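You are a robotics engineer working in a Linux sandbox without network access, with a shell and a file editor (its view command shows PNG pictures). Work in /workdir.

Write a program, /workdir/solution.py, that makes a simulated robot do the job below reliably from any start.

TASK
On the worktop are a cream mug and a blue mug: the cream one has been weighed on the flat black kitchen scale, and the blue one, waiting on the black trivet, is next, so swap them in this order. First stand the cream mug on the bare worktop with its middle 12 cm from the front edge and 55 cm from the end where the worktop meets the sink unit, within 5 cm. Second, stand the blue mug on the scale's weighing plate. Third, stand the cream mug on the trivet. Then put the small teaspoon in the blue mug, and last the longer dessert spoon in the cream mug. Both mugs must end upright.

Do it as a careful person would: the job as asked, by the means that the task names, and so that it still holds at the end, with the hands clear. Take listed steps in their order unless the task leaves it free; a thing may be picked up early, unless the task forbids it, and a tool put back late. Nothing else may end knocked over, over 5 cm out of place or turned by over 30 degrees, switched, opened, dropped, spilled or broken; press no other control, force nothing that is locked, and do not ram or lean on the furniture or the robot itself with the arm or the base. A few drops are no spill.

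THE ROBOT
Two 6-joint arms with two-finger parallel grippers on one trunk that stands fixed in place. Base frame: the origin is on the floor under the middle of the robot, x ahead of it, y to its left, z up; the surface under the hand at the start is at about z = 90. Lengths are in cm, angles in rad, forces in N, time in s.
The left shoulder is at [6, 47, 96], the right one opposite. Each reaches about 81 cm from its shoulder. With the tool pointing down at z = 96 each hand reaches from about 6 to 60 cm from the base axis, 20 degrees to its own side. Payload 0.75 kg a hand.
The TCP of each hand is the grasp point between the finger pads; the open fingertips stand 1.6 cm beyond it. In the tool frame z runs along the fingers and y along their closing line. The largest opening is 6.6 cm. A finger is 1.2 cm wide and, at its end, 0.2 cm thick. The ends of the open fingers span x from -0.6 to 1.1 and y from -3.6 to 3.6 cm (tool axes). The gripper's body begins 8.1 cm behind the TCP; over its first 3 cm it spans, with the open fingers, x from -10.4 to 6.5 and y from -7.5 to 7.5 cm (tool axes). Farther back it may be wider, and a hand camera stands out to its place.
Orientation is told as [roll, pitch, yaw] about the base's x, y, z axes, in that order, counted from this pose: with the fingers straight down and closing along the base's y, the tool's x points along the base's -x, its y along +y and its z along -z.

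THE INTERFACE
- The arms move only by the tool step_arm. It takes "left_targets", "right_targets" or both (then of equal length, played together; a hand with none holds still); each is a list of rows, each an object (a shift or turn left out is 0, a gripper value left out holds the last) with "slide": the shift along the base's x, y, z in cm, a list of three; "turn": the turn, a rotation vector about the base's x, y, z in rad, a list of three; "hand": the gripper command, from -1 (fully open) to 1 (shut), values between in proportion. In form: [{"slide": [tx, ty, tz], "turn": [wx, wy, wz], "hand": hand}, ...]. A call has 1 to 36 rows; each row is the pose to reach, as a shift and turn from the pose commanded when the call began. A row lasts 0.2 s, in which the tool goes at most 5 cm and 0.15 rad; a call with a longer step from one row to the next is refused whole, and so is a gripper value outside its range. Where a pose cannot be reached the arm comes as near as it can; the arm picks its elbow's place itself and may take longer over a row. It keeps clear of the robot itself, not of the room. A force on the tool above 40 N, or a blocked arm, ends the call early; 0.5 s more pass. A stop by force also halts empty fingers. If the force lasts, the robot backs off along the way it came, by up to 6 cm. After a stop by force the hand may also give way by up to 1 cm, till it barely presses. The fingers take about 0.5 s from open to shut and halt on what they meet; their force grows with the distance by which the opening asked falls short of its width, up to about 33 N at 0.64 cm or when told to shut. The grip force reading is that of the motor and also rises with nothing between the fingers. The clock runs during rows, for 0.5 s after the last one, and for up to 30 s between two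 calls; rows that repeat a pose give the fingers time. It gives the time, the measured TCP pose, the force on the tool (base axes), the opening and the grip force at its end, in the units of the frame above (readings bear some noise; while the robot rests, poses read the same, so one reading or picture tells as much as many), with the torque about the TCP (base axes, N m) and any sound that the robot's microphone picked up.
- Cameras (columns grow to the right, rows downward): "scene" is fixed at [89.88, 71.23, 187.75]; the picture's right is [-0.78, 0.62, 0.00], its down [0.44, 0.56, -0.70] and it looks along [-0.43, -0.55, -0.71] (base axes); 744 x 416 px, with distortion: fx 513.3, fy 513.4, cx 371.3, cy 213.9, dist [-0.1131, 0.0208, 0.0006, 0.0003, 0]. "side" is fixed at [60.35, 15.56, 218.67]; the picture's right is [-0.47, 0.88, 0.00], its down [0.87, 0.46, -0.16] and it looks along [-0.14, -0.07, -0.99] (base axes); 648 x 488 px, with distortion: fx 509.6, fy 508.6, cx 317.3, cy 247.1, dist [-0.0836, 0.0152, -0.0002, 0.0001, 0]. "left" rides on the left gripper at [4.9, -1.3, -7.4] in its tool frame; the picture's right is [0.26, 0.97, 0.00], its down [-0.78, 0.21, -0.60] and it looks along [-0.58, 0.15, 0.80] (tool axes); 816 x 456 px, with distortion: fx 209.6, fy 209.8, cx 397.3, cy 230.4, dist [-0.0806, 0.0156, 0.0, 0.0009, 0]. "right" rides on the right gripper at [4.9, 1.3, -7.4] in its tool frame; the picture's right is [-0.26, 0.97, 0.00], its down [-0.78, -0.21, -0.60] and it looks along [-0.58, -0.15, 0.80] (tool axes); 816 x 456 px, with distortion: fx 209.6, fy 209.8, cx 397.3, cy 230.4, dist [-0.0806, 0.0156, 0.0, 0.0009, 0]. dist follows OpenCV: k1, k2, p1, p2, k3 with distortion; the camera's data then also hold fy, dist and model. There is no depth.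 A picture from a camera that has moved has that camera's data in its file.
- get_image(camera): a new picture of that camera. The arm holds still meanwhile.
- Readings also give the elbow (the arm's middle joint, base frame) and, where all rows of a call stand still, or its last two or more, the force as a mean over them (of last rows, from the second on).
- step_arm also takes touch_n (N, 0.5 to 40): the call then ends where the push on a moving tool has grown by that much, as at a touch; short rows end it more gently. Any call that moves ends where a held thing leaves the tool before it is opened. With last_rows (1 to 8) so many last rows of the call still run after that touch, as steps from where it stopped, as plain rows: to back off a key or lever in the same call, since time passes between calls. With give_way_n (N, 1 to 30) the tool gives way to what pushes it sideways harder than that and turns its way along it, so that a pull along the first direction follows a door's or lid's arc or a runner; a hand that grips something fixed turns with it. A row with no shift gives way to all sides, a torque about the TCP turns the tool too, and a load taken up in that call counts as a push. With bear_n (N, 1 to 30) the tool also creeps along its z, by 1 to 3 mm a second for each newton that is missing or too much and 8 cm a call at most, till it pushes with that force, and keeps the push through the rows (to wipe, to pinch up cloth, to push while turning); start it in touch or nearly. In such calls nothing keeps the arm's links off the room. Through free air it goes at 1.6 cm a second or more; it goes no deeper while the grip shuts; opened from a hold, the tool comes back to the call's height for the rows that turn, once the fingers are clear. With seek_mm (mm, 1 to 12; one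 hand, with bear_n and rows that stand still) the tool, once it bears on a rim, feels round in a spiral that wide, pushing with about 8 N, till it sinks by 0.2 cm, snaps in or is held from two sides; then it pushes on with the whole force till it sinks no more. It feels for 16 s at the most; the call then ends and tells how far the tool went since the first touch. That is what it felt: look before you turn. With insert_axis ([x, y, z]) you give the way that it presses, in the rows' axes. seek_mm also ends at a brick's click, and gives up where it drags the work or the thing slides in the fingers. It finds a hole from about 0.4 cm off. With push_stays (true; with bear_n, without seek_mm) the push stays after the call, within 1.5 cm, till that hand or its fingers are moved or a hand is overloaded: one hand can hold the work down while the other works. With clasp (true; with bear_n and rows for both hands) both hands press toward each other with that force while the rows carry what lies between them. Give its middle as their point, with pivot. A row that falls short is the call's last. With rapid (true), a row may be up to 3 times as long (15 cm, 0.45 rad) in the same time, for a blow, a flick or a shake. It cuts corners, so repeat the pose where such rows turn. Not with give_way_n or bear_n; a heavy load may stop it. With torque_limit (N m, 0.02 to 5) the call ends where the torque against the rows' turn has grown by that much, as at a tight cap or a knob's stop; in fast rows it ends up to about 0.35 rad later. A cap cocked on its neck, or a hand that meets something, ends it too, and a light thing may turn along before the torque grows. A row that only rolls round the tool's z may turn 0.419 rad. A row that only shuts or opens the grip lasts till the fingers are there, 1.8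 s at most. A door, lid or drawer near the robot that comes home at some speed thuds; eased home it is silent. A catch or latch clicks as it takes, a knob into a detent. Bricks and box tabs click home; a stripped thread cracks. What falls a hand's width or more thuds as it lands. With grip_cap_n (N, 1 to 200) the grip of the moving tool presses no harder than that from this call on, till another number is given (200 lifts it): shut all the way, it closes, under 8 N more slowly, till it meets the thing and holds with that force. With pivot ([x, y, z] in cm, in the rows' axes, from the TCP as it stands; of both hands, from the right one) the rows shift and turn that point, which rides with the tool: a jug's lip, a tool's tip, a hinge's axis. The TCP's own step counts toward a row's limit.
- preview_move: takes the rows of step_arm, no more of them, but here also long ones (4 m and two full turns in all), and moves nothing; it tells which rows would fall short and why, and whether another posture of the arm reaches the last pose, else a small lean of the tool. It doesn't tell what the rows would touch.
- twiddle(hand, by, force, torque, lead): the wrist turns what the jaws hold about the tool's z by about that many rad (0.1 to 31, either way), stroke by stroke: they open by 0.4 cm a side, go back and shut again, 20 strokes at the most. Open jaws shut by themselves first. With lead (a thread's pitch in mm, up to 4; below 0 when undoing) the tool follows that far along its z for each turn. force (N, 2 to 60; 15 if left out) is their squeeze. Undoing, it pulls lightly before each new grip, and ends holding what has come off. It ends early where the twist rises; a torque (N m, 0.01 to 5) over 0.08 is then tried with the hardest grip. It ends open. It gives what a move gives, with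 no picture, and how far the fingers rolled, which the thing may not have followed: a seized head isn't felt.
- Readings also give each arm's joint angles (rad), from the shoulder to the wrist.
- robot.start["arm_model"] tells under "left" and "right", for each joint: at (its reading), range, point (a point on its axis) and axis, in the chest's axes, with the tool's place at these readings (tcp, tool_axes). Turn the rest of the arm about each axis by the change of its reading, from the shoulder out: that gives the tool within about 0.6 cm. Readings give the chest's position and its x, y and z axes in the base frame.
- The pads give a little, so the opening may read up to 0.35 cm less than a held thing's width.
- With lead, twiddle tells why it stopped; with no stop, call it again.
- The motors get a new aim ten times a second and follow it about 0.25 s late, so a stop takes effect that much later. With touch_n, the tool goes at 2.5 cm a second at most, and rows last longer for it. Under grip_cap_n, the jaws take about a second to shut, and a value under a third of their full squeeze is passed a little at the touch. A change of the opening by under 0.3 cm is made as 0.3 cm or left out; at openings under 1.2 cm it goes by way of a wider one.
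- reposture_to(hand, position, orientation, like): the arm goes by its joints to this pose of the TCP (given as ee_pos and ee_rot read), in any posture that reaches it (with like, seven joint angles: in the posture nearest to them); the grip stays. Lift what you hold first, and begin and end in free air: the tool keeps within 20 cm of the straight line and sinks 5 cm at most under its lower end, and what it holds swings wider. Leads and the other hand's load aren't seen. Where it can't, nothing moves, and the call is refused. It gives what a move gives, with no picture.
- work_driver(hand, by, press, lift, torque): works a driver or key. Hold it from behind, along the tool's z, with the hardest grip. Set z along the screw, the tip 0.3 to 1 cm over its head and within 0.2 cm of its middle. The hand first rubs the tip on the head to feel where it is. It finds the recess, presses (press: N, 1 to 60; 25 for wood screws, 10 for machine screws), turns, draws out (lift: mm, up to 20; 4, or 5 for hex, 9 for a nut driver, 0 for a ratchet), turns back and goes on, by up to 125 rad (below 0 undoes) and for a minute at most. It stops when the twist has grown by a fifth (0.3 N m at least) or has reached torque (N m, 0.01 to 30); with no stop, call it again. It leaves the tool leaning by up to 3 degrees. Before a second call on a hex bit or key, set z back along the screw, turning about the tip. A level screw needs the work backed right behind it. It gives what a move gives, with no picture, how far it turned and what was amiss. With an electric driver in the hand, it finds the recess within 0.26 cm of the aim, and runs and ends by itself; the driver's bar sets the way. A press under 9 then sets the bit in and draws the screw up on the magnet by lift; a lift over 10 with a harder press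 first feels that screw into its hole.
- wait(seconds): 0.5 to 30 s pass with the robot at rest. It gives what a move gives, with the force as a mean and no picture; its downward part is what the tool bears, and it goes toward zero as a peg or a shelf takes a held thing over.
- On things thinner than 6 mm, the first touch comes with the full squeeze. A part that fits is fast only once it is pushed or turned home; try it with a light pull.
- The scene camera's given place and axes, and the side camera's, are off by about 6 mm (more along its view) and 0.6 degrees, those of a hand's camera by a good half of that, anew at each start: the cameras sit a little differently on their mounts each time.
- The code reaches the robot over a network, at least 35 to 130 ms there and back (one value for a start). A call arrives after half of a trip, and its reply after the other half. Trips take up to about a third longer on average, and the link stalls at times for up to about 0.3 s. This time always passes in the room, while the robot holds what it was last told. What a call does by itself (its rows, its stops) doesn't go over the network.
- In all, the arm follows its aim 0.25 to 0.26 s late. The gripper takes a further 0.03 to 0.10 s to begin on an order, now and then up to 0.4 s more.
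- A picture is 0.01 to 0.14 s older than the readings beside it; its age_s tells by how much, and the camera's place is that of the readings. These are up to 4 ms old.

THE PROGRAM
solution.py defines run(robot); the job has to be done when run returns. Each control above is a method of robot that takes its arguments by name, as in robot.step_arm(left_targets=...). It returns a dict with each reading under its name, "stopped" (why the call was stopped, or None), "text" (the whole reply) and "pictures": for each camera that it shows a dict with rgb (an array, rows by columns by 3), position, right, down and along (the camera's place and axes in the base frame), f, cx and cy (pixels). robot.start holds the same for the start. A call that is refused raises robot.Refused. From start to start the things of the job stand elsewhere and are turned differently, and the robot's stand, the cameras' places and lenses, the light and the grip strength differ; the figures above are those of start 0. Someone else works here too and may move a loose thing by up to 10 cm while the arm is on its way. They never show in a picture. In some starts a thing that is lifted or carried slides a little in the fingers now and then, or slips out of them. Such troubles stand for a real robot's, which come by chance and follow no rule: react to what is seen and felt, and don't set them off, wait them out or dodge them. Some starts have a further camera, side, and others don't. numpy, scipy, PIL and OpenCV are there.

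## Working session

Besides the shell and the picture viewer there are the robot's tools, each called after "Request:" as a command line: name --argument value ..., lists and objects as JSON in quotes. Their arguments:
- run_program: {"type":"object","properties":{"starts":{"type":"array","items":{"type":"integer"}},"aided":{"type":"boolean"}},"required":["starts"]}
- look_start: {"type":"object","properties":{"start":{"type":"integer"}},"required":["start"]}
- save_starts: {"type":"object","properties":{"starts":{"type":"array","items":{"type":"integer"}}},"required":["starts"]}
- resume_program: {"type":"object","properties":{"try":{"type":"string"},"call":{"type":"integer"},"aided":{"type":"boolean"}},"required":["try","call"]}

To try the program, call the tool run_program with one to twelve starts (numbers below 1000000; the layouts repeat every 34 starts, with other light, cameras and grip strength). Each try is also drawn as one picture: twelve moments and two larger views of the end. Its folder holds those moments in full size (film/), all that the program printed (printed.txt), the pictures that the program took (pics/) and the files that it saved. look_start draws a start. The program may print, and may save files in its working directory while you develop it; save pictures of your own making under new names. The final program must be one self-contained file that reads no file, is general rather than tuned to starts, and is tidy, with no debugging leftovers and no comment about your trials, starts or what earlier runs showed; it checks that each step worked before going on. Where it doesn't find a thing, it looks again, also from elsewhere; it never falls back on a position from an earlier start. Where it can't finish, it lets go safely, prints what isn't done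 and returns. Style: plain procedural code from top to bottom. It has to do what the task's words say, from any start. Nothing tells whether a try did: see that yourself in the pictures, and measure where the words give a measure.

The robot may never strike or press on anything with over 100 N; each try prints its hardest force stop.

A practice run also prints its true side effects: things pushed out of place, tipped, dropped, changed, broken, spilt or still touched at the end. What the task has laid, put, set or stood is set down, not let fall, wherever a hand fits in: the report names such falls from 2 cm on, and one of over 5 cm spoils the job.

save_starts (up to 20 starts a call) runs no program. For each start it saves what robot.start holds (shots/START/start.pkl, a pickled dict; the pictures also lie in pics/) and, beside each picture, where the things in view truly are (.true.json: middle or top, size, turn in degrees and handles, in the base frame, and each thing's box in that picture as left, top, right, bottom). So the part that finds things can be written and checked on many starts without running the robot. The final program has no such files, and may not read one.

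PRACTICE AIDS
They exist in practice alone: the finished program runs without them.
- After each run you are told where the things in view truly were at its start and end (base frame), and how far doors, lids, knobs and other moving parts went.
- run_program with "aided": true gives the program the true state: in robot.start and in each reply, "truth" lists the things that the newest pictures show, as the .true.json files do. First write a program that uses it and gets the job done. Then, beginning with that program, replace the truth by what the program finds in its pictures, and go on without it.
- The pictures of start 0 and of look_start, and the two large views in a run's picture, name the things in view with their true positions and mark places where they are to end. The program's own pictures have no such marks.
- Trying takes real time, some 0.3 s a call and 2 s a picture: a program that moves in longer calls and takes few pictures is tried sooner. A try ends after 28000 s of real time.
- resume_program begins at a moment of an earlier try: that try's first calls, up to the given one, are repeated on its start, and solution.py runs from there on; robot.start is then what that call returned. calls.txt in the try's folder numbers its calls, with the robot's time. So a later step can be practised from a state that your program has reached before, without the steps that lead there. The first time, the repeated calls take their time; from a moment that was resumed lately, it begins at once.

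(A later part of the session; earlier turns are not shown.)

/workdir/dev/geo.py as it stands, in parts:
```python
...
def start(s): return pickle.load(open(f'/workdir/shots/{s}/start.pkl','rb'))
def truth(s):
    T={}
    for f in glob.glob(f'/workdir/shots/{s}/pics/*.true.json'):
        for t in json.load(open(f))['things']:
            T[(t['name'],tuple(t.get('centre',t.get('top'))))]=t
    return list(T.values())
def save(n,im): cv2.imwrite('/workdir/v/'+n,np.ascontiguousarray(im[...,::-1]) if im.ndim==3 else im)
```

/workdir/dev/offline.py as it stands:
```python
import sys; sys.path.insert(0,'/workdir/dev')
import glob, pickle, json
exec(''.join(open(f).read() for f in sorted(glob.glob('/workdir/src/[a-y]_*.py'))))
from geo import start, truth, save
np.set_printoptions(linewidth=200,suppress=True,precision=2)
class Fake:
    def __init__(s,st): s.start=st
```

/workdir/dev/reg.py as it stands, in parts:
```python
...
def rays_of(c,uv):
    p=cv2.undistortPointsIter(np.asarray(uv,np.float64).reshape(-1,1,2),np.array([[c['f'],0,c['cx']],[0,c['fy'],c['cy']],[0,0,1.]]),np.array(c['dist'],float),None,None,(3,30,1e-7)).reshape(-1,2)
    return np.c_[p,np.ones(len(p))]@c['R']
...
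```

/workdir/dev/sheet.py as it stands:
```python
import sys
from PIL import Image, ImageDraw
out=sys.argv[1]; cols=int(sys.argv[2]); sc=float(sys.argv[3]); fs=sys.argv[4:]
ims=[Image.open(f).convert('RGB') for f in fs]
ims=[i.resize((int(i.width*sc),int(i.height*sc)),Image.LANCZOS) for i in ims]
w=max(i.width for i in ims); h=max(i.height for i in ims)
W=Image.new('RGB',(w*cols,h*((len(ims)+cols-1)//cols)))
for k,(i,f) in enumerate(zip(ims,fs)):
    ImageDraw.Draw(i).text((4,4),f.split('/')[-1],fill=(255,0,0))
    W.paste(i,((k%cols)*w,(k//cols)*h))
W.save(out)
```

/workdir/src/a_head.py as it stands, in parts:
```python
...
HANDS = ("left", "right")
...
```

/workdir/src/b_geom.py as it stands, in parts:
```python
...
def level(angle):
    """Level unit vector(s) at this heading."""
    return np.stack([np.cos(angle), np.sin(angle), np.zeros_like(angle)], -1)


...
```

```bash
cd /workdir && cat runs/006_start0/log.txt | sed 's/array//g; s/np.float64//g' | cut -c1-230; ls runs/006_start0/pics
```

```text
  view l #0 True dp [-0.07  0.23  0.09] dr [ 3.4  0.1 -3. ] grip [-0.09 -0.04  0.03]
  view r #0 True dp [-0.05  0.15 -0.11] dr [-1.2 -1.   2.5] grip [ 0.38  0.33 -0.04]
mug [49.8  11.15 96.5 ]
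  move r #1 x1 t=9.6 [ 33. -12. 116.] err [ 0.02  0.23 -0.19] [-0.1  0.1 -0.3] lag [ -2.  -5. -15.   5.  -3.  -3.] w 6.6 F [-10.6, -13.8, -13.1]
  view r #2 True dp [ 0.14 -0.13  0.  ] dr [ 0.2  0.  -0.1] grip [ 0.38  0.33 -0.04]
  move r #3 x1 t=12.3 [ 33. -12. 108.] err [ 0.02 -0.1  -0.15] [-0.2  0.2 -0.1] lag [ -0. -29.  -1.   1.  -6.  -3.] w 6.6 F [9.4, 11.5, 5.6]
  view r #4 True dp [-0.01 -0.01 -0.03] dr [-0.1  0.1 -0.1] grip [ 0.38  0.34 -0.04]
  move l #6 x1 t=17.7 [ 48.74  16.29 110.09] err [ 0.11 -0.16 -0.1 ] [-0.1  0.   0.1] lag [  0.  -4. -16.   3.  -4.   1.] w 6.6 F [-12.0, 8.5, -5.6]
  move l #8 x2 t=19.9 [ 48.74  16.29 106.09] err [ 0.06 -0.02  0.05] [-0.  -0.3  0.2] lag [  0. -40. -18.   2.  -1.  -1.] w 6.6 F [1.4, -0.8, -5.2]
  view l #9 True dp [ 0.04  0.12 -0.57] dr [0.  0.1 0.4] grip [-0.08 -0.04  0.04]
  move l #11 x1 t=22.8 [ 51.99  13.96 103.09] err [ 0.05 -0.11 -0.22] [-0.1 -0.   0.1] lag [ -3.  -7. -19.   2.  -0.  -9.] w 3.6 F [-14.8, 9.2, -4.3]
  move l #13 x2 t=25.3 [ 51.99  13.96 100.09] err [-0.01 -0.07  0.01] [ 0.   0.3 -0.1] lag [ -2.  -9. -11.  -6.  -3.   6.] w 3.6 F [-14.6, 9.4, -4.5]
  view l #14 True dp [0.06 0.08 0.04] dr [ 0.  -0.   0.1] grip [-0.08 -0.04  0.04]
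closed 0.53 32.7
  view r #16 True dp [-0.    0.01  0.1 ] dr [ 0.1 -0.1 -0. ] grip [ 0.38  0.34 -0.04]
[(([49.87, 11.15, 96.6 ]), -89.0, 0, [91.8, 101.4]), (([50.  , -6.85, 96.5 ]), -90.0, 0, [91.8, 101.3])]
  move l #17 x1 t=28.8 [ 51.99  13.96 103.09] err [0.35 0.18 0.28] [-0.  -0.4  0.2] lag [  5. -60. -11.   2.  -7.   5.] w 0.53 F [1.6, -2.0, -12.0]
  view l #18 True dp [-0.05 -0.1   0.05] dr [-0.  -0.  -0.2] grip [-0.08 -0.04  0.04]
  view r #19 True dp [ 0.02  0.02 -0.  ] dr [-0.  0.  0.] grip [ 0.38  0.34 -0.04]
lifted [(([50.07, 11.15, 99.9 ]), -89.0, 1, [95.0, 104.7]), (([50.  , -6.85, 96.5 ]), -90.0, 0, [91.8, 101.3])]
  move l #20 x1 t=32.0 [ 45.49  18.63 103.09] err [ 0.   -0.23  0.32] [-0.1 -0.5 -0.6] lag [  1. -50.  -0.   2.  -9.   3.] w 0.53 F [15.8, -10.7, 1.1]
  move l #21 x1 t=34.0 [ 51.99  13.96 103.09] err [-0.    0.04 -0.03] [ 0.4 -0.1 -0.1] lag [ -0. -12. -14.   5.  -8.   4.] w 0.53 F [-16.6, 11.0, -10.0]
  view r #22 True dp [0.   0.   0.04] dr [ 0. -0. -0.] grip [ 0.38  0.34 -0.04]
carried [(([49.77, 11.15, 99.4 ]), -89.0, 0, [94.6, 104.1]), (([50.  , -6.85, 96.5 ]), -90.0, 0, [91.8, 101.3])]
  move l #23 x1 t=36.2 [51.99 13.96 99.89] err [ 0.13 -0.15  0.36] [ 0.  -0.7 -0.5] lag [ -0. -13.   7.   5.  -9.   4.] w 0.53 F [9.4, -6.4, 12.5]
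  view r #24 True dp [-0.02  0.   -0.05] dr [-0.  0.  0.] grip [ 0.38  0.34 -0.04]
down [(([49.9 , 10.95, 96.6 ]), -90.0, 1, [91.8, 101.4]), (([50.  , -6.85, 96.5 ]), -90.0, 0, [91.8, 101.3])]
  move l #26 x1 t=39.5 [ 51.99  13.96 105.09] err [-0.07  0.06 -0.52] [ 0.5  0.4 -0.1] lag [  1. -46. -13.  -1.  -2.   6.] w 3.62 F [0.6, -0.6, -7.9]
  view r #27 True dp [0.01 0.   0.01] dr [ 0. -0.  0.] grip [ 0.38  0.34 -0.04]
released [(([49.9 , 10.95, 96.5 ]), -90.0, 0, [91.8, 101.3]), (([50.  , -6.85, 96.5 ]), -90.0, 0, [91.8, 101.3])]
  move l #29 x1 t=42.5 [ 48.94  15.9  106.17] err [-0.16  0.01 -0.05] [ 0.3  0.6 -0.3] lag [  1. -40.   5.  -4. -16.   6.] w 6.6 F [13.7, -10.4, 3.2]
  view l #30 True dp [ 0.05  0.08 -0.1 ] dr [0.1 0.1 0.1] grip [-0.08 -0.04  0.04]
  move l #32 x1 t=45.3 [ 52.18  13.56 103.17] err [ 0.04  0.04 -0.01] [-0.  -0.2  0.1] lag [  3.  -6. -14.  -1.  -7.   4.] w 3.6 F [-11.6, 8.7, -2.0]
  move l #33 x1 t=46.7 [ 52.18  13.56 100.17] err [-0.11 -0.06 -0.11] [ 0.1 -0.  -0.3] lag [ 1. -6.  0. -1. -6.  5.] w 3.6 F [2.7, -0.6, 5.6]
  view l #34 True dp [0.04 0.02 0.01] dr [-0.   0.   0.1] grip [-0.08 -0.04  0.04]
closed 0.9 33.1
  view r #36 True dp [-0.02 -0.01 -0.03] dr [-0.   0.1 -0.1] grip [ 0.38  0.34 -0.04]
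[(([49.56, 11.14, 96.7 ]), -95.0, 2, [91.7, 101.6]), (([50.  , -6.85, 96.5 ]), -90.0, 0, [91.8, 101.3])]
  move l #37 x1 t=50.0 [ 52.18  13.56 103.17] err [ 0.09 -0.04  0.51] [-0.1 -0.8 -0.5] lag [  3. -52. -20.  -8.  -4.  23.] w 0.7 F [0.5, -1.3, -11.5]
  view l #38 True dp [-0.04 -0.06  0.  ] dr [-0.  -0.  -0.1] grip [-0.08 -0.04  0.04]
  view r #39 True dp [0.01 0.   0.01] dr [-0.  0. -0.] grip [ 0.38  0.34 -0.04]
lifted [(([ 50.34,  10.55, 100.2 ]), -88.0, 9, [94.5, 105.9]), (([50.  , -6.85, 96.5 ]), -90.0, 0, [91.8, 101.3])]
  move l #40 x1 t=53.0 [ 45.7   18.25 103.17] err [ 0.04 -0.12  0.14] [-0.1 -0.5 -0.4] lag [ -2. -45.  -2.  -2. -11.  15.] w 0.7 F [13.8, -10.6, -0.7]
  move l #41 x1 t=55.0 [ 52.18  13.56 103.17] err [ 0.03 -0.07  0.15] [ 0.  -0.3 -0. ] lag [  2. -11. -18.   2.  -5.   1.] w 0.7 F [-15.2, 9.2, -7.5]
  view r #42 True dp [-0.   -0.   -0.01] dr [ 0. -0.  0.] grip [ 0.38  0.34 -0.04]
carried [(([50.3 , 10.55, 99.8 ]), -87.0, 8, [94.2, 105.4]), (([50.  , -6.85, 96.5 ]), -90.0, 0, [91.8, 101.3])]
  move l #43 x1 t=57.3 [52.18 13.56 99.97] err [ 0.13 -0.28  0.53] [-0.5 -0.8 -0.4] lag [  2. -10.   6.  -5.  -7.   7.] w 0.7 F [6.3, -3.0, 10.3]
  view r #44 True dp [-0.02  0.    0.01] dr [ 0. -0.  0.] grip [ 0.38  0.34 -0.04]
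down [(([50.44, 10.45, 97.1 ]), -88.0, 9, [91.4, 102.8]), (([50.  , -6.85, 96.5 ]), -90.0, 0, [91.8, 101.3])]
  move l #46 x1 t=60.4 [ 52.18  13.56 105.17] err [-0.17 -0.15 -0.51] [ 0.1  0.5 -0.1] lag [ -0. -43. -16.  -3.   4.   3.] w 3.6 F [1.3, -1.7, -8.2]
  view r #47 True dp [ 0.01 -0.01  0.01] dr [ 0. -0.  0.] grip [ 0.38  0.34 -0.04]
released [(([50.58, 10.4 , 96.5 ]), -77.0, 0, [91.8, 101.3]), (([50.  , -6.85, 96.5 ]), -90.0, 0, [91.8, 101.3])]
  move l #49 x1 t=63.1 [ 49.76  15.13 106.27] err [-0.15  0.05 -0.24] [ 0.4  0.3 -0.1] lag [ -2. -38.  -3.   2.  -7.  -2.] w 6.6 F [13.5, -9.9, 2.7]
  view l #50 True dp [-0.01 -0.01 -0.02] dr [-0. -0. -0.] grip [-0.08 -0.04  0.04]
  move l #52 x1 t=65.9 [ 52.99  12.77 103.27] err [-0.06  0.17 -0.03] [-0.   0.2  0. ] lag [ -0.  -2. -19. -15.  -6.  14.] w 3.6 F [-13.1, 7.1, -1.7]
  move l #53 x1 t=67.3 [ 52.99  12.77 100.27] err [-0.01 -0.09  0.09] [-0.1  0.1 -0.1] lag [ 2. -3.  2. -1. -9. -2.] w 3.6 F [1.8, 1.1, 8.4]
  view l #54 True dp [0.08 0.06 0.1 ] dr [-0.  -0.1  0.1] grip [-0.08 -0.04  0.04]
closed 1.14 33.1
  view r #56 True dp [-0.    0.01 -0.03] dr [-0.  0.  0.] grip [ 0.38  0.34 -0.04]
[(([50.4 , 10.55, 96.6 ]), -87.0, 1, [91.8, 101.5]), (([50.  , -6.85, 96.5 ]), -90.0, 0, [91.8, 101.3])]
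  move l #57 x1 t=70.6 [ 52.99  12.77 103.27] err [ 0.16 -0.04  0.7 ] [-0.  -0.9 -0.2] lag [  3. -52. -18.   0.  -5.  11.] w 0.82 F [2.4, -0.1, -11.6]
  view l #58 True dp [-0.02 -0.04 -0.03] dr [ 0.   0.1 -0. ] grip [-0.08 -0.04  0.04]
  view r #59 True dp [0.02 0.01 0.01] dr [-0.  0. -0.] grip [ 0.38  0.34 -0.04]
lifted [(([ 50.85,   9.82, 100.2 ]), -79.0, 6, [94.7, 105.6]), (([50.  , -6.85, 96.5 ]), -90.0, 0, [91.8, 101.3])]
  move l #60 x1 t=73.4 [ 46.52  17.48 103.27] err [ 0.05 -0.04  0.2 ] [ 0.  -0.9 -0.6] lag [  2. -43.  -6. -32.  -9.  45.] w 0.82 F [13.4, -10.8, -2.2]
  move l #61 x1 t=75.4 [ 52.99  12.77 103.27] err [-0.05 -0.01  0.02] [ 0.4 -0.4 -0.4] lag [  1.  -7. -23.  -1.  -2.  15.] w 0.82 F [-13.1, 10.5, -6.5]
  view r #62 True dp [-0.   -0.01  0.01] dr [ 0. -0.  0.] grip [ 0.38  0.34 -0.04]
carried [(([50.65,  9.92, 99.4 ]), -79.0, 6, [94.0, 104.8]), (([50.  , -6.85, 96.5 ]), -90.0, 0, [91.8, 101.3])]
  move l #63 x1 t=77.5 [ 52.99  12.77 100.07] err [ 0.13 -0.15  0.84] [-0.3 -1.1 -0.3] lag [  1.  -1.   4.   4. -10.   4.] w 0.81 F [2.9, 0.3, 9.3]
  view r #64 True dp [-0.02 -0.    0.01] dr [ 0. -0.  0.] grip [ 0.38  0.34 -0.04]
down [(([50.82,  9.71, 97.1 ]), -78.0, 7, [91.6, 102.6]), (([50.  , -6.85, 96.5 ]), -90.0, 0, [91.8, 101.3])]
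  move l #66 x1 t=80.7 [ 52.99  12.77 105.27] err [-0.08  0.01 -0.43] [0.4 0.7 0.1] lag [  1. -41. -12.   2.  -7.  -2.] w 3.61 F [0.6, 1.0, -8.1]
  view r #67 True dp [ 0.01 -0.01  0.01] dr [ 0. -0.  0.] grip [ 0.38  0.34 -0.04]
released [(([50.9 ,  9.65, 96.5 ]), -71.0, 0, [91.8, 101.3]), (([50.  , -6.85, 96.5 ]), -90.0, 0, [91.8, 101.3])]
  move l #69 x1 t=83.2 [ 50.24  14.12 106.36] err [-0.02  0.17 -0.1 ] [0.5 0.5 0. ] lag [  5. -36.   3.   7. -17.  -6.] w 6.6 F [13.4, -7.9, 1.3]
  view l #70 True dp [-0.04 -0.04 -0.09] dr [ 0.   0.1 -0.1] grip [-0.08 -0.04  0.04]
  move l #73 x2 t=87.0 [ 53.45  11.74 103.36] err [ 0.11 -0.1  -0.07] [-0.1 -0.1  0.4] lag [ -2. -44.  -8.  57.  -6. -58.] w 3.6 F [0.8, -2.4, -7.0]
  move l #77 x4 t=91.5 [ 53.45  11.74 100.36] err [ 0.03 -0.03  0.58] [-1.5  0.3  1.2] lag [ -4.  14.   9.  37.  11. -70.] w 3.61 F [-1.4, 4.0, 11.0]
  view l #78 True dp [0.03 0.05 0.02] dr [-0.1  0.1  0. ] grip [-0.08 -0.04  0.04]
closed 1.08 33.3
  view r #80 True dp [-0.01  0.   -0.03] dr [-0.1  0.   0. ] grip [ 0.38  0.34 -0.04]
[(([50.96,  9.57, 96.7 ]), -73.0, 2, [91.7, 101.7]), (([50.  , -6.85, 96.5 ]), -90.0, 0, [91.8, 101.3])]
  move l #81 x1 t=94.8 [ 53.45  11.74 103.36] err [-0.    0.1   0.42] [ 0.2 -0.1 -0.2] lag [  0. -51. -17.  -7.  -9.  15.] w 0.72 F [0.1, -3.5, -11.7]
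  view l #82 True dp [-0.01 -0.05  0.01] dr [ 0.1 -0.1 -0.1] grip [-0.08 -0.04  0.04]
  view r #83 True dp [ 0.02  0.01 -0.01] dr [ 0. -0. -0.] grip [ 0.38  0.34 -0.04]
lifted [(([51.66,  8.75, 99.4 ]), -63.0, 8, [93.8, 105.0]), (([50.  , -6.85, 96.5 ]), -90.0, 0, [91.8, 101.3])]
  move l #84 x1 t=97.5 [ 47.03  16.51 103.36] err [-0.03  0.11 -0.11] [ 0.3 -0.4  0.2] lag [  0. -44.  -4. -70. -13.  79.] w 0.72 F [14.3, -9.1, -3.6]
  move l #85 x1 t=99.8 [ 53.45  11.74 103.36] err [ 0.17 -0.02 -1.05] [ 0.9  0.7 -0.2] lag [  3. -13. -17. -21.  -7.  31.] w 0.72 F [-14.5, 8.7, -3.8]
  view r #86 True dp [-0.    0.    0.01] dr [ 0. -0. -0.] grip [ 0.38  0.34 -0.04]
carried [(([51.86,  8.75, 98.  ]), -63.0, 7, [92.5, 103.5]), (([50.  , -6.85, 96.5 ]), -90.0, 0, [91.8, 101.3])]
  move l #87 x1 t=101.7 [ 53.45  11.74 100.16] err [ 0.33 -0.15  1.42] [-1.5 -1.2  0.9] lag [  3.   6.  12.   0.  -5. -17.] w 0.71 F [5.0, 1.8, 11.6]
  view r #88 True dp [-0.02 -0.    0.02] dr [-0.  0.  0.] grip [ 0.38  0.34 -0.04]
down [(([52.13,  8.63, 97.2 ]), -62.0, 9, [91.5, 103.0]), (([50.  , -6.85, 96.5 ]), -90.0, 0, [91.8, 101.3])]
  move l #90 x1 t=104.8 [ 53.45  11.74 105.36] err [-0.03  0.11 -0.51] [0.3 0.3 0. ] lag [  4. -41. -16.  -8.   4.  12.] w 3.61 F [2.6, -0.1, -8.4]
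  view r #91 True dp [ 0.03 -0.02 -0.  ] dr [-0.1 -0.1  0. ] grip [ 0.38  0.34 -0.04]
released [(([52.11,  8.63, 96.5 ]), -46.0, 0, [91.8, 101.3]), (([50.  , -6.85, 96.5 ]), -90.0, 0, [91.8, 101.3])]
000_left.json
000_left.png
000_right.json
000_right.png
000_scene.json
000_scene.png
000_side.json
000_side.png
003_right.json
003_right.png
005_right.json
005_right.png
011_left.json
011_left.png
017_left.json
017_left.png
019_right.json
019_right.png
022_left.json
022_left.png
023_right.json
023_right.png
027_right.json
027_right.png
029_right.json
029_right.png
033_right.json
033_right.png
036_left.json
036_left.png
041_left.json
041_left.png
043_right.json
043_right.png
045_left.json
045_left.png
046_right.json
046_right.png
050_right.json
050_right.png
053_right.json
053_right.png
056_right.json
056_right.png
060_left.json
060_left.png
064_left.json
064_left.png
067_right.json
067_right.png
069_left.json
069_left.png
070_right.json
070_right.png
074_right.json
074_right.png
076_right.json
076_right.png
080_right.json
080_right.png
083_left.json
083_left.png
093_left.json
093_left.png
095_right.json
095_right.png
097_left.json
097_left.png
098_right.json
098_right.png
102_right.json
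102_right.png
104_right.json
104_right.png
108_right.json
108_right.png
```

View /workdir/runs/006_start0/film.png

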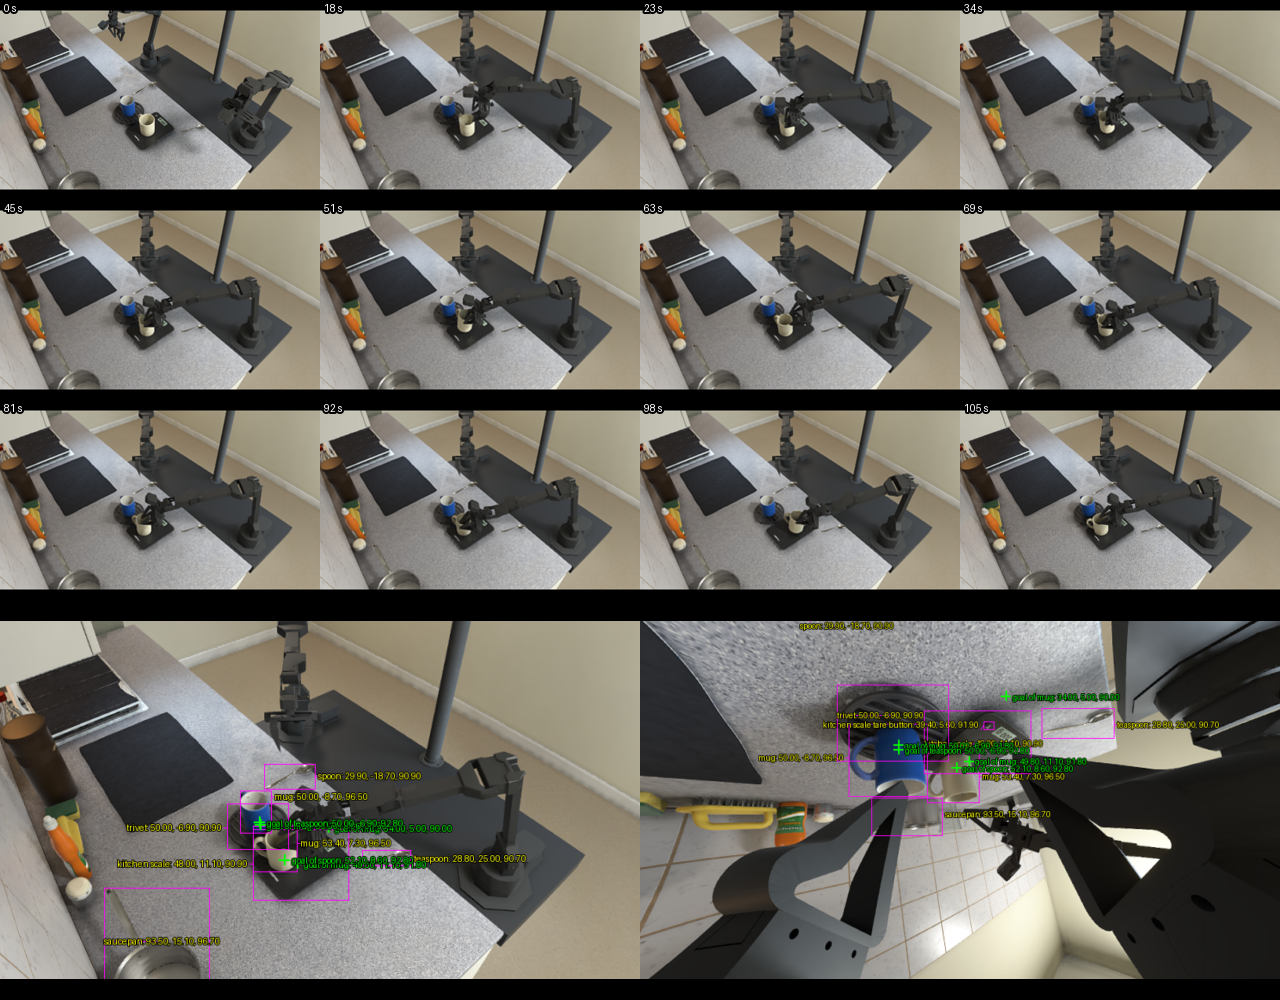

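```bash
cd /workdir && P=runs/006_start0/pics; python dev/sheet.py v/s.png 2 0.95 $P/011_left.png $P/017_left.png $P/022_left.png $P/045_left.png $P/069_left.png $P/097_left.png; python - <<'E'
from PIL import Image
import glob
fs=sorted(glob.glob('/workdir/runs/006_start0/film/*')); print(fs[:20], Image.open(fs[0]).size)
E
```

```text
['/workdir/runs/006_start0/film/00_0s.png', '/workdir/runs/006_start0/film/01_18s.png', '/workdir/runs/006_start0/film/02_23s.png', '/workdir/runs/006_start0/film/03_34s.png', '/workdir/runs/006_start0/film/04_45s.png', '/workdir/runs/006_start0/film/05_51s.png', '/workdir/runs/006_start0/film/06_63s.png', '/workdir/runs/006_start0/film/07_69s.png', '/workdir/runs/006_start0/film/08_81s.png', '/workdir/runs/006_start0/film/09_92s.png', '/workdir/runs/006_start0/film/10_98s.png', '/workdir/runs/006_start0/film/11_105s.png'] (640, 400)
```

View /workdir/v/s.png

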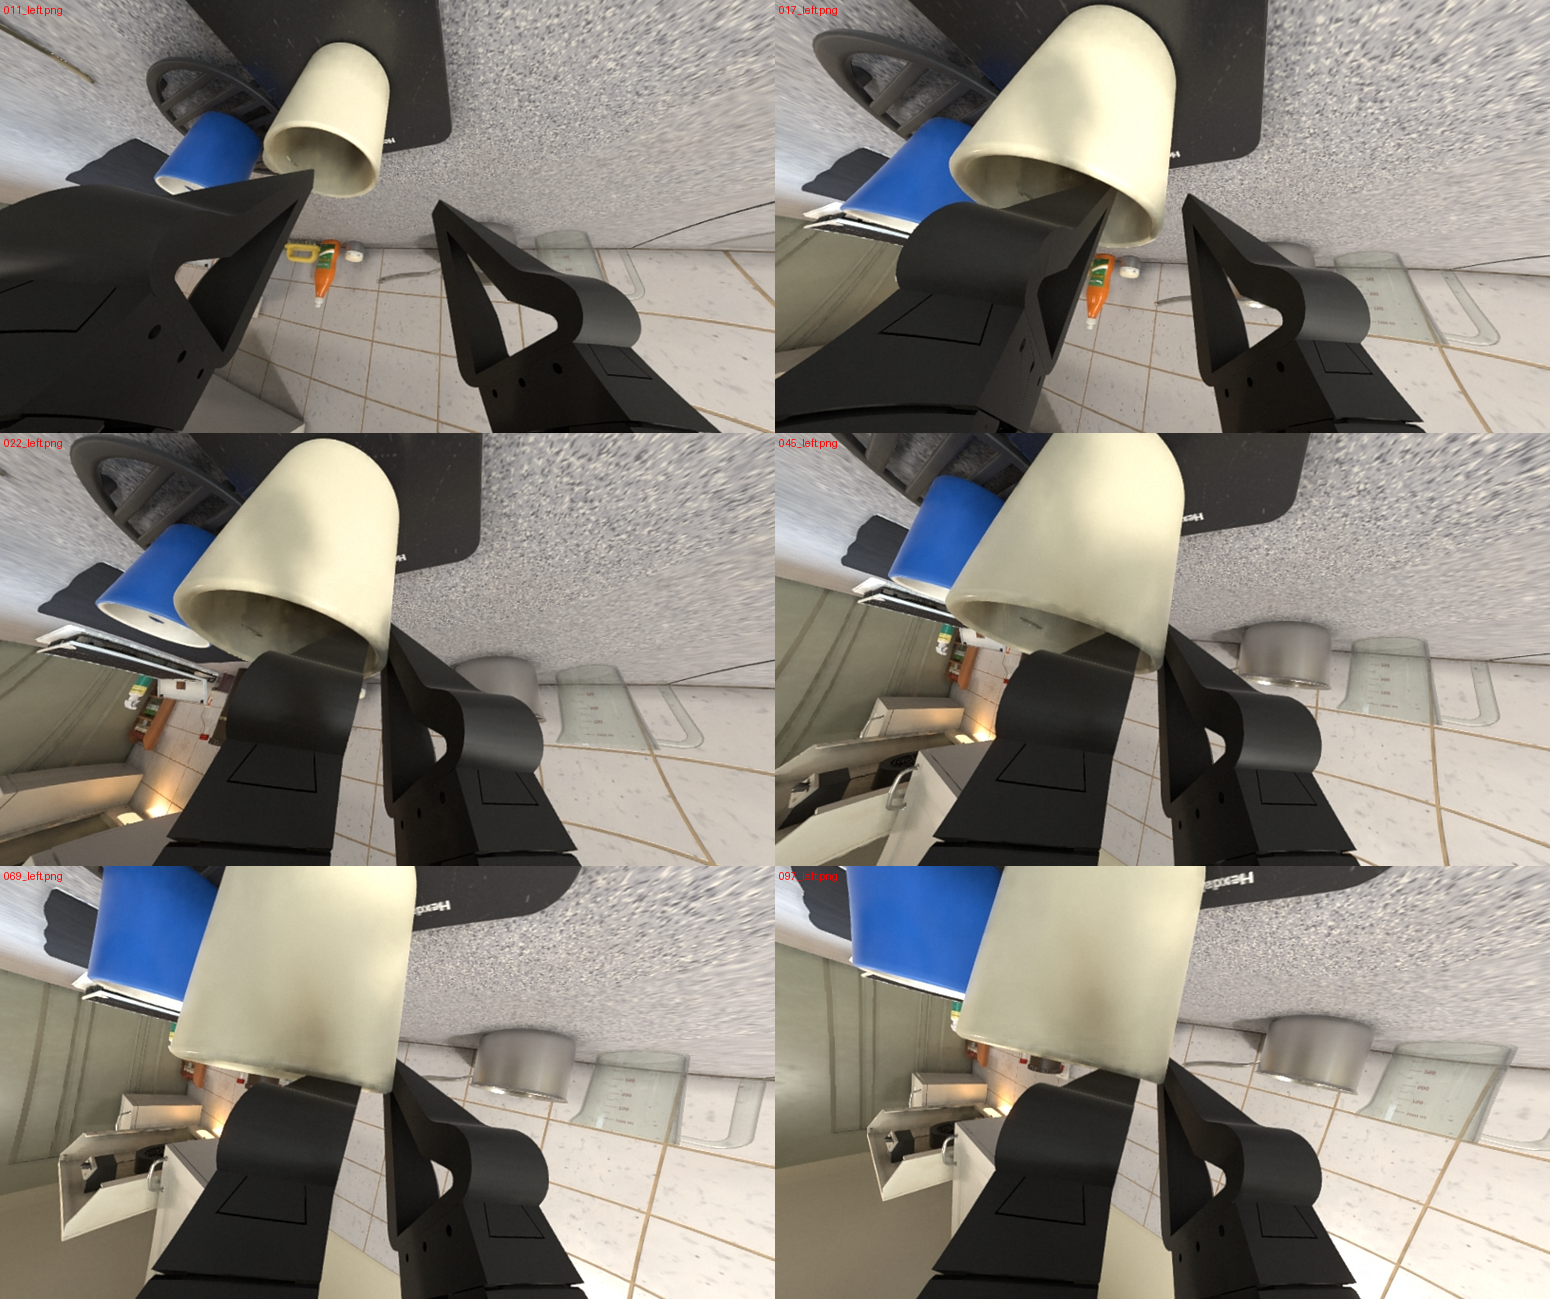

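```bash
cd /workdir && python - <<'E'
from PIL import Image
P='runs/006_start0/pics/'
W=Image.new('RGB',(1500,1000))
for k,n in enumerate(['023_right','046_right','070_right','098_right']):
    i=Image.open(P+n+'.png').crop((380,100,680,350)).rotate(180).resize((750,500+125),Image.LANCZOS).crop((0,60,750,560))
    W.paste(i,((k%2)*750,(k//2)*500))
W.save('v/s.png')
W=Image.new('RGB',(1500,1000))
for k,n in enumerate(['00_0s','01_18s','03_34s','10_98s']):
    i=Image.open('runs/006_start0/film/'+n+'.png'); i=i.crop((380,120,620,280) if k==0 else (240,140,480,300)).resize((750,500),Image.LANCZOS)
    W.paste(i,((k%2)*750,(k//2)*500))
W.save('v/t.png')
E
```

```text
(no output)
```

View /workdir/v/t.png

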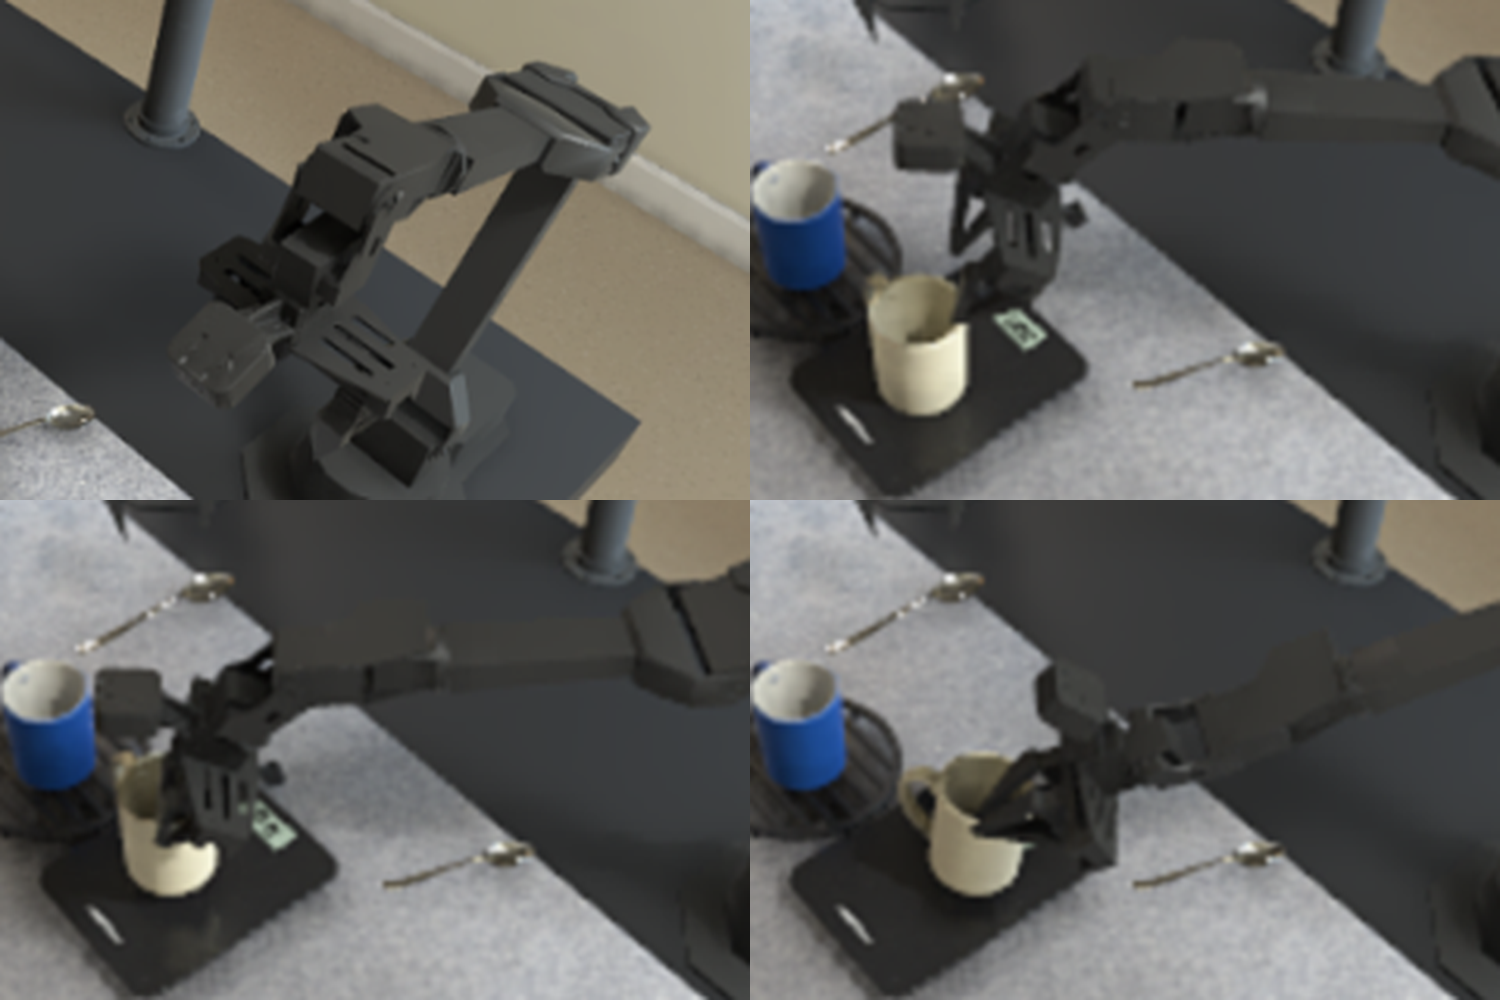

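```bash
cd /workdir && cat dev/geo.py | head -30; cat > /tmp/r.py <<'E'
exec(open('/workdir/dev/offline.py').read())
T=truth(0)
for k,t in T.items(): print(k,t)
E
python /tmp/r.py | cut -c1-420
```

```text
import numpy as np, cv2, pickle, json, glob
from scipy.spatial.transform import Rotation as Rot
def axes(c): return np.array([c['right'],c['down'],c['along']],float)
def project(c,P):
    q=(np.asarray(P,float)-c['position'])@axes(c).T
    z=np.maximum(q[...,2],1e-3); x=q[...,0]/z; y=q[...,1]/z
    k1,k2,p1,p2,k3=c['dist']; r2=x*x+y*y
    g=1+r2*(k1+r2*(k2+r2*k3))
    u=c['f']*(x*g+2*p1*x*y+p2*(r2+2*x*x))+c['cx']; v=c['fy']*(y*g+p1*(r2+2*y*y)+2*p2*x*y)+c['cy']
    return np.stack([u,v],-1)
def ortho(c,x0,x1,y0,y1,res,z=90,img=None):
    X,Y=np.meshgrid(np.arange(x0,x1,res),np.arange(y0,y1,res),indexing='ij')
    uv=project(c,np.stack([X,Y,np.full_like(X,z)],-1)).astype(np.float32)
    return cv2.remap(c['rgb'] if img is None else img,uv[...,0],uv[...,1],cv2.INTER_LINEAR)
def start(s): return pickle.load(open(f'/workdir/shots/{s}/start.pkl','rb'))
def truth(s):
    T={}
    for f in glob.glob(f'/workdir/shots/{s}/pics/*.true.json'):
        for t in json.load(open(f))['things']:
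            T[(t['name'],tuple(t.get('centre',t.get('top'))))]=t
    return list(T.values())
def save(n,im): cv2.imwrite('/workdir/v/'+n,np.ascontiguousarray(im[...,::-1]) if im.ndim==3 else im)Traceback (most recent call last):
  File "/tmp/r.py", line 3, in <module>
    for k,t in T.items(): print(k,t)
               ^^^^^^^
AttributeError: 'list' object has no attribute 'items'
```

```bash
cd /workdir && cat > /tmp/r.py <<'E'
exec(open('/workdir/dev/offline.py').read())
for t in truth(0)[:9]: print(str(t)[:400])
SH={'l':np.array([6,47.]),'r':np.array([6,-47.])}
for s in range(34):
    T=truth(s); g=lambda n:[t for t in T if t['name']==n]
    st=start(s); sh={h[0]:(np.array(st['arm_model'][h]['point'][1])+st['chest position']) for h in HANDS}
    S=np.array(g('kitchen scale pan')[0]['top']); V=np.array(g('trivet')[0].get('top') or g('trivet')[0]['centre'])
    w=g('clear worktop end')[0]['top']; edge=w[0]-33; end=w[1]+36; P=np.array([edge+12,end-55,90])
    d=lambda p,h:np.hypot(*(p[:2]-sh[h][:2]))
    out=f'{s:2d} e{edge:.0f} S{S[1]:5.1f} P{P[1]:5.1f} | 1:{min(max(d(S,h),d(P,h)) for h in "lr"):.0f} 2:{min(max(d(S,h),d(V,h)) for h in "lr"):.0f} 3:{min(max(d(P,h),d(V,h)) for h in "lr"):.0f} | S l{d(S,"l"):.0f} r{d(S,"r"):.0f} V r{d(V,"r"):.0f} |'
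    for n,L in(('teaspoon',14),('spoon',18.9)):
        t=g(n)
        if not t: out+=' none'; continue
        t=t[0]; c=np.array(t['centre']); gp=c-level(np.radians(t['yaw']))*(L/2-2.5)
        out+=f' {n[0]} ({gp[0]-edge:4.0f},{gp[1]:4.0f}) yaw{t["yaw"]:5.0f} l{d(gp,"l"):.0f} r{d(gp,"r"):.0f} dS{np.hypot(*(gp-(S if n[0]=="t" else V))[:2]):.0f}'
    print(out, sh['l'])
E
python /tmp/r.py | cut -c1-420
```

```text
{'name': 'mug', 'centre': [49.8, 9.3, 96.5], 'size': [11.6, 7.8, 9.5], 'yaw': -90.0, 'tilt': 0, 'foot_top_z': [91.8, 101.3], 'handles': [[49.8, 3.9, 97.3]], 'box': [132, 191, 180, 206]}
{'name': 'clear worktop end', 'top': [55.0, 24.0, 90.0], 'size': [66.0, 60.0], 'yaw': -90.0}
{'name': 'mug', 'centre': [50.0, -8.7, 96.5], 'size': [11.6, 7.8, 9.5], 'yaw': -90.0, 'tilt': 0, 'foot_top_z': [91.8, 101.3], 'handles': [[50.0, -14.1, 97.3]], 'box': [-147, 162, 67, 258]}
{'name': 'kitchen scale pan', 'top': [49.8, 11.1, 91.8], 'size': [14.6, 14.0], 'yaw': -90.0}
{'name': 'trivet', 'top': [50.0, -6.9, 91.8], 'size': [12.2, 12.2], 'yaw': -90.0}
{'name': 'teaspoon', 'centre': [28.8, 25.0, 90.7], 'size': [14.0, 2.9, 1.4], 'yaw': 156.0, 'tilt': 0, 'foot_top_z': [90.0, 91.4], 'handles': [[30.6, 24.2, 90.7]], 'box': [209, 21, 242, 131]}
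{'name': 'spoon', 'centre': [29.9, -18.7, 90.9], 'size': [18.9, 3.9, 1.8], 'yaw': 174.0, 'tilt': 0, 'foot_top_z': [90.0, 91.8], 'handles': [[32.5, -18.9, 90.8]]}
{'name': 'new carbon filter', 'centre': [63.0, -55.0, 90.3], 'corners': [[80.9, -81.2, 90.4], [81.0, -28.9, 90.4], [45.1, -29.0, 90.4], [45.2, -81.2, 90.4]], 'top_z': 90.5, 'own_corners': [[45.1, -29.0, 90.4], [45.2, -81.2, 90.4], [80.9, -81.2, 90.4], [81.0, -28.9, 90.4]], 'lies_open': 1.0, 'box': [-147, 249, -28, 301]}
{'name': 'top drawer unit drawer', 'centre': [45.7, -57.7, 77.8], 'handles': [[21.0, -57.7, 79.6]], 'moves': 'slides', 'axis': [-1.0, 0.0, 0.0], 'now': 0.0, 'shut_open': [0.0, 47.5]}
 0 e22 S 11.1 P  5.0 | 1:57 2:70 3:60 | S l57 r73 V r60 | t (  11,  23) yaw  156 l36 r75 dS21 s (  15, -19) yaw  174 l73 r41 dS18 [ 6. 47. 96.]
 1 e22 S  7.1 P  5.0 | 1:59 2:70 3:59 | S l59 r70 V r57 | t (   4,  17) yaw   73 l36 r67 dS26 s (   9, -11) yaw -111 l63 r43 dS19 [ 6.01 46.99 96.  ]
 2 e27 S  0.2 P-15.0 | 1:68 2:68 3:57 | S l68 r68 V r57 | t (   8,  18) yaw  132 l41 r71 dS26 s (   1, -42) yaw   27 l91 r23 dS36 [ 6.   47.01 95.99]
 3 e27 S  4.4 P-10.0 | 1:66 2:71 3:59 | S l65 r71 V r59 | t (  12,  26) yaw  -87 l39 r80 dS27 s (  13, -24) yaw -134 l78 r42 dS18 [ 5.99 47.   96.  ]
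 4 e22 S 10.3 P -5.0 | 1:59 2:70 3:59 | S l57 r72 V r59 | t (  13,  25) yaw  128 l37 r78 dS21 s (   3, -35) yaw   60 l84 r23 dS37 [ 6.   47.   96.01]
 5 e27 S 12.4 P  0.0 | 1:60 2:72 3:64 | S l60 r77 V r64 | t (  10,  33) yaw   -4 l34 r85 dS27 s (   2, -23) yaw    0 l74 r33 dS31 [ 6.   47.01 96.01]
 6 e22 S -8.6 P-15.0 | 1:58 2:58 3:48 | S l71 r58 V r48 | t (  11,   4) yaw  168 l51 r58 dS21 s (   1, -37) yaw   28 l86 r20 dS29 [ 6.   47.   96.02]
 7 e27 S -6.9 P-10.0 | 1:63 2:63 3:54 | S l73 r63 V r54 | t (   2,   3) yaw   26 l50 r55 dS27 s (  16, -40) yaw -131 l95 r38 dS19 [ 6.   46.99 96.01]
 8 e32 S -4.7 P-10.0 | 1:68 2:68 3:59 | S l75 r68 V r59 | t (  13,  20) yaw -156 l48 r77 dS29 s (  17, -39) yaw -180 l96 r43 dS20 [ 5.99 47.   95.99]
 9 e22 S 10.1 P -5.0 | 1:59 2:70 3:59 | S l57 r72 V r59 | t (   4,  13) yaw   86 l39 r63 dS24 s (   2, -37) yaw   34 l86 r20 dS39 [ 6.   47.01 96.03]
10 e22 S  7.6 P  5.0 | 1:59 2:70 3:59 | S l59 r70 V r57 | t (  13,  30) yaw -122 l34 r82 dS27 s (  12, -17) yaw  -84 l70 r42 dS17 [ 5.99 46.99 96.  ]
11 e22 S  9.8 P  5.0 | 1:57 2:71 3:59 | S l57 r72 V r59 | t (  10,  24) yaw   57 l35 r76 dS23 s (   6, -23) yaw   67 l73 r33 dS26 [ 6.01 46.98 95.99]
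12 e32 S -6.1 P-10.0 | 1:68 2:68 3:59 | S l76 r68 V r59 | t (   5,  19) yaw  -79 l42 r73 dS34 s (   7, -35) yaw   90 l89 r35 dS24 [ 6.   46.99 96.  ]
13 e22 S -8.9 P-15.0 | 1:58 2:58 3:48 | S l71 r58 V r48 | t (  13,  10) yaw -170 l47 r64 dS24 s (   7, -39) yaw   84 l89 r24 dS24 [ 6.   47.01 96.  ]
14 e22 S  5.8 P  5.0 | 1:60 2:69 3:59 | S l60 r69 V r56 | t (   2,  16) yaw   80 l36 r65 dS27 s (   9, -17) yaw  -68 l69 r39 dS19 [ 5.99 47.   96.  ]
15 e27 S 10.8 P 10.0 | 1:61 2:73 3:66 | S l61 r76 V r63 | t (  17,  23) yaw  143 l45 r80 dS16 s (  14, -34) yaw  149 l88 r37 dS30 [ 6.   47.01 95.99]
16 e22 S  9.9 P  5.0 | 1:57 2:71 3:59 | S l57 r72 V r59 | t (  20,  28) yaw -163 l41 r84 dS20 s (  18, -30) yaw -169 l84 r38 dS24 [ 5.99 47.01 95.99]
17 e22 S  9.3 P  5.0 | 1:58 2:71 3:59 | S l58 r71 V r58 | t (   8,  26) yaw   14 l32 r77 dS26 s (   1, -21) yaw  -37 l70 r31 dS29 [ 6.   47.   96.01]
18 e22 S 10.3 P  5.0 | 1:57 2:70 3:59 | S l57 r72 V r59 | t (   5,  29) yaw -105 l28 r79 dS29 s (   5, -32) yaw    8 l82 r25 dS34 [ 6.   46.98 95.99]
19 e22 S  8.6 P -5.0 | 1:59 2:71 3:58 | S l58 r71 V r58 | t (   8,  17) yaw   73 l38 r68 dS22 s (  11, -19) yaw -110 l72 r39 dS19 [ 6.   47.01 96.  ]
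20 e27 S 10.2 P 10.0 | 1:61 2:74 3:66 | S l61 r75 V r63 | t (  13,  28) yaw  156 l39 r82 dS23 s (   3, -31) yaw   59 l82 r29 dS34 [ 5.98 47.01 96.01]
21 e22 S  3.2 P-10.0 | 1:64 2:67 3:55 | S l62 r67 V r55 | t (  11,  16) yaw   42 l41 r68 dS21 s (   5, -38) yaw   15 l88 r23 dS33 [ 5.99 47.01 95.99]
22 e27 S -2.4 P -5.0 | 1:66 2:66 3:56 | S l69 r66 V r56 | t (   2,  17) yaw   55 l38 r68 dS32 s (   6, -46) yaw   94 l97 r27 dS34 [ 6.02 47.   96.  ]
23 e22 S  9.5 P -5.0 | 1:59 2:71 3:58 | S l58 r72 V r58 | t (   9,  24) yaw  134 l34 r76 dS24 s (   5, -24) yaw  -53 l74 r31 dS28 [ 6.   46.98 96.01]
24 e27 S  8.2 P -5.0 | 1:62 2:74 3:62 | S l62 r74 V r62 | t (   9,  25) yaw -111 l38 r78 dS25 s (   4, -21) yaw  -80 l73 r36 dS26 [ 5.99 46.99 96.01]
25 e22 S  7.9 P -5.0 | 1:59 2:70 3:57 | S l59 r70 V r57 | t (   2,   7) yaw  -18 l44 r57 dS26 s (  14, -29) yaw   96 l82 r35 dS23 [ 6.   46.99 95.97]
26 e22 S 10.9 P  5.0 | 1:57 2:70 3:59 | S l57 r73 V r59 | t (   9,  26) yaw -139 l33 r77 dS24 s (   4, -30) yaw   22 l80 r26 dS33 [ 6.   46.99 96.01]
27 e22 S  5.7 P  5.0 | 1:60 2:69 3:59 | S l60 r69 V r56 | t (   7,  21) yaw  -19 l34 r72 dS26 s (   8, -33) yaw   69 l84 r27 dS29 [ 6.   46.99 96.  ]
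28 e22 S  0.8 P -5.0 | 1:64 2:65 3:53 | S l64 r65 V r53 | t (  12,  27) yaw -123 l35 r79 dS30 s (   5, -41) yaw   78 l90 r22 dS33 [ 6.02 46.99 96.  ]
29 e22 S  6.0 P  5.0 | 1:60 2:69 3:59 | S l60 r69 V r56 | t (  13,  23) yaw   -2 l38 r76 dS22 s (  10, -23) yaw -131 l74 r36 dS21 [ 6.   47.02 96.01]
30 e27 S -4.0 P-10.0 | 1:65 2:65 3:55 | S l71 r65 V r55 | t (  11,   4) yaw  179 l54 r60 dS19 s (   3, -41) yaw   72 l91 r25 dS31 [ 6. 47. 96.]
31 e22 S -3.0 P -5.0 | 1:62 2:62 3:51 | S l66 r62 V r51 | t (   6,   7) yaw  110 l45 r59 dS24 s (   5, -31) yaw   89 l80 r27 dS24 [ 5.99 47.   96.01]
32 e27 S 10.6 P 10.0 | 1:61 2:73 3:66 | S l61 r75 V r63 | t (  15,  26) yaw -167 l41 r82 dS20 s (  11, -23) yaw -106 l77 r40 dS23 [ 5.99 47.   96.  ]
33 e22 S -5.7 P-10.0 | 1:60 2:60 3:50 | S l69 r60 V r50 | t (   4,  16) yaw  -35 l37 r66 dS32 s (   4, -37) yaw  -92 l86 r22 dS28 [ 6.   46.99 96.01]
```

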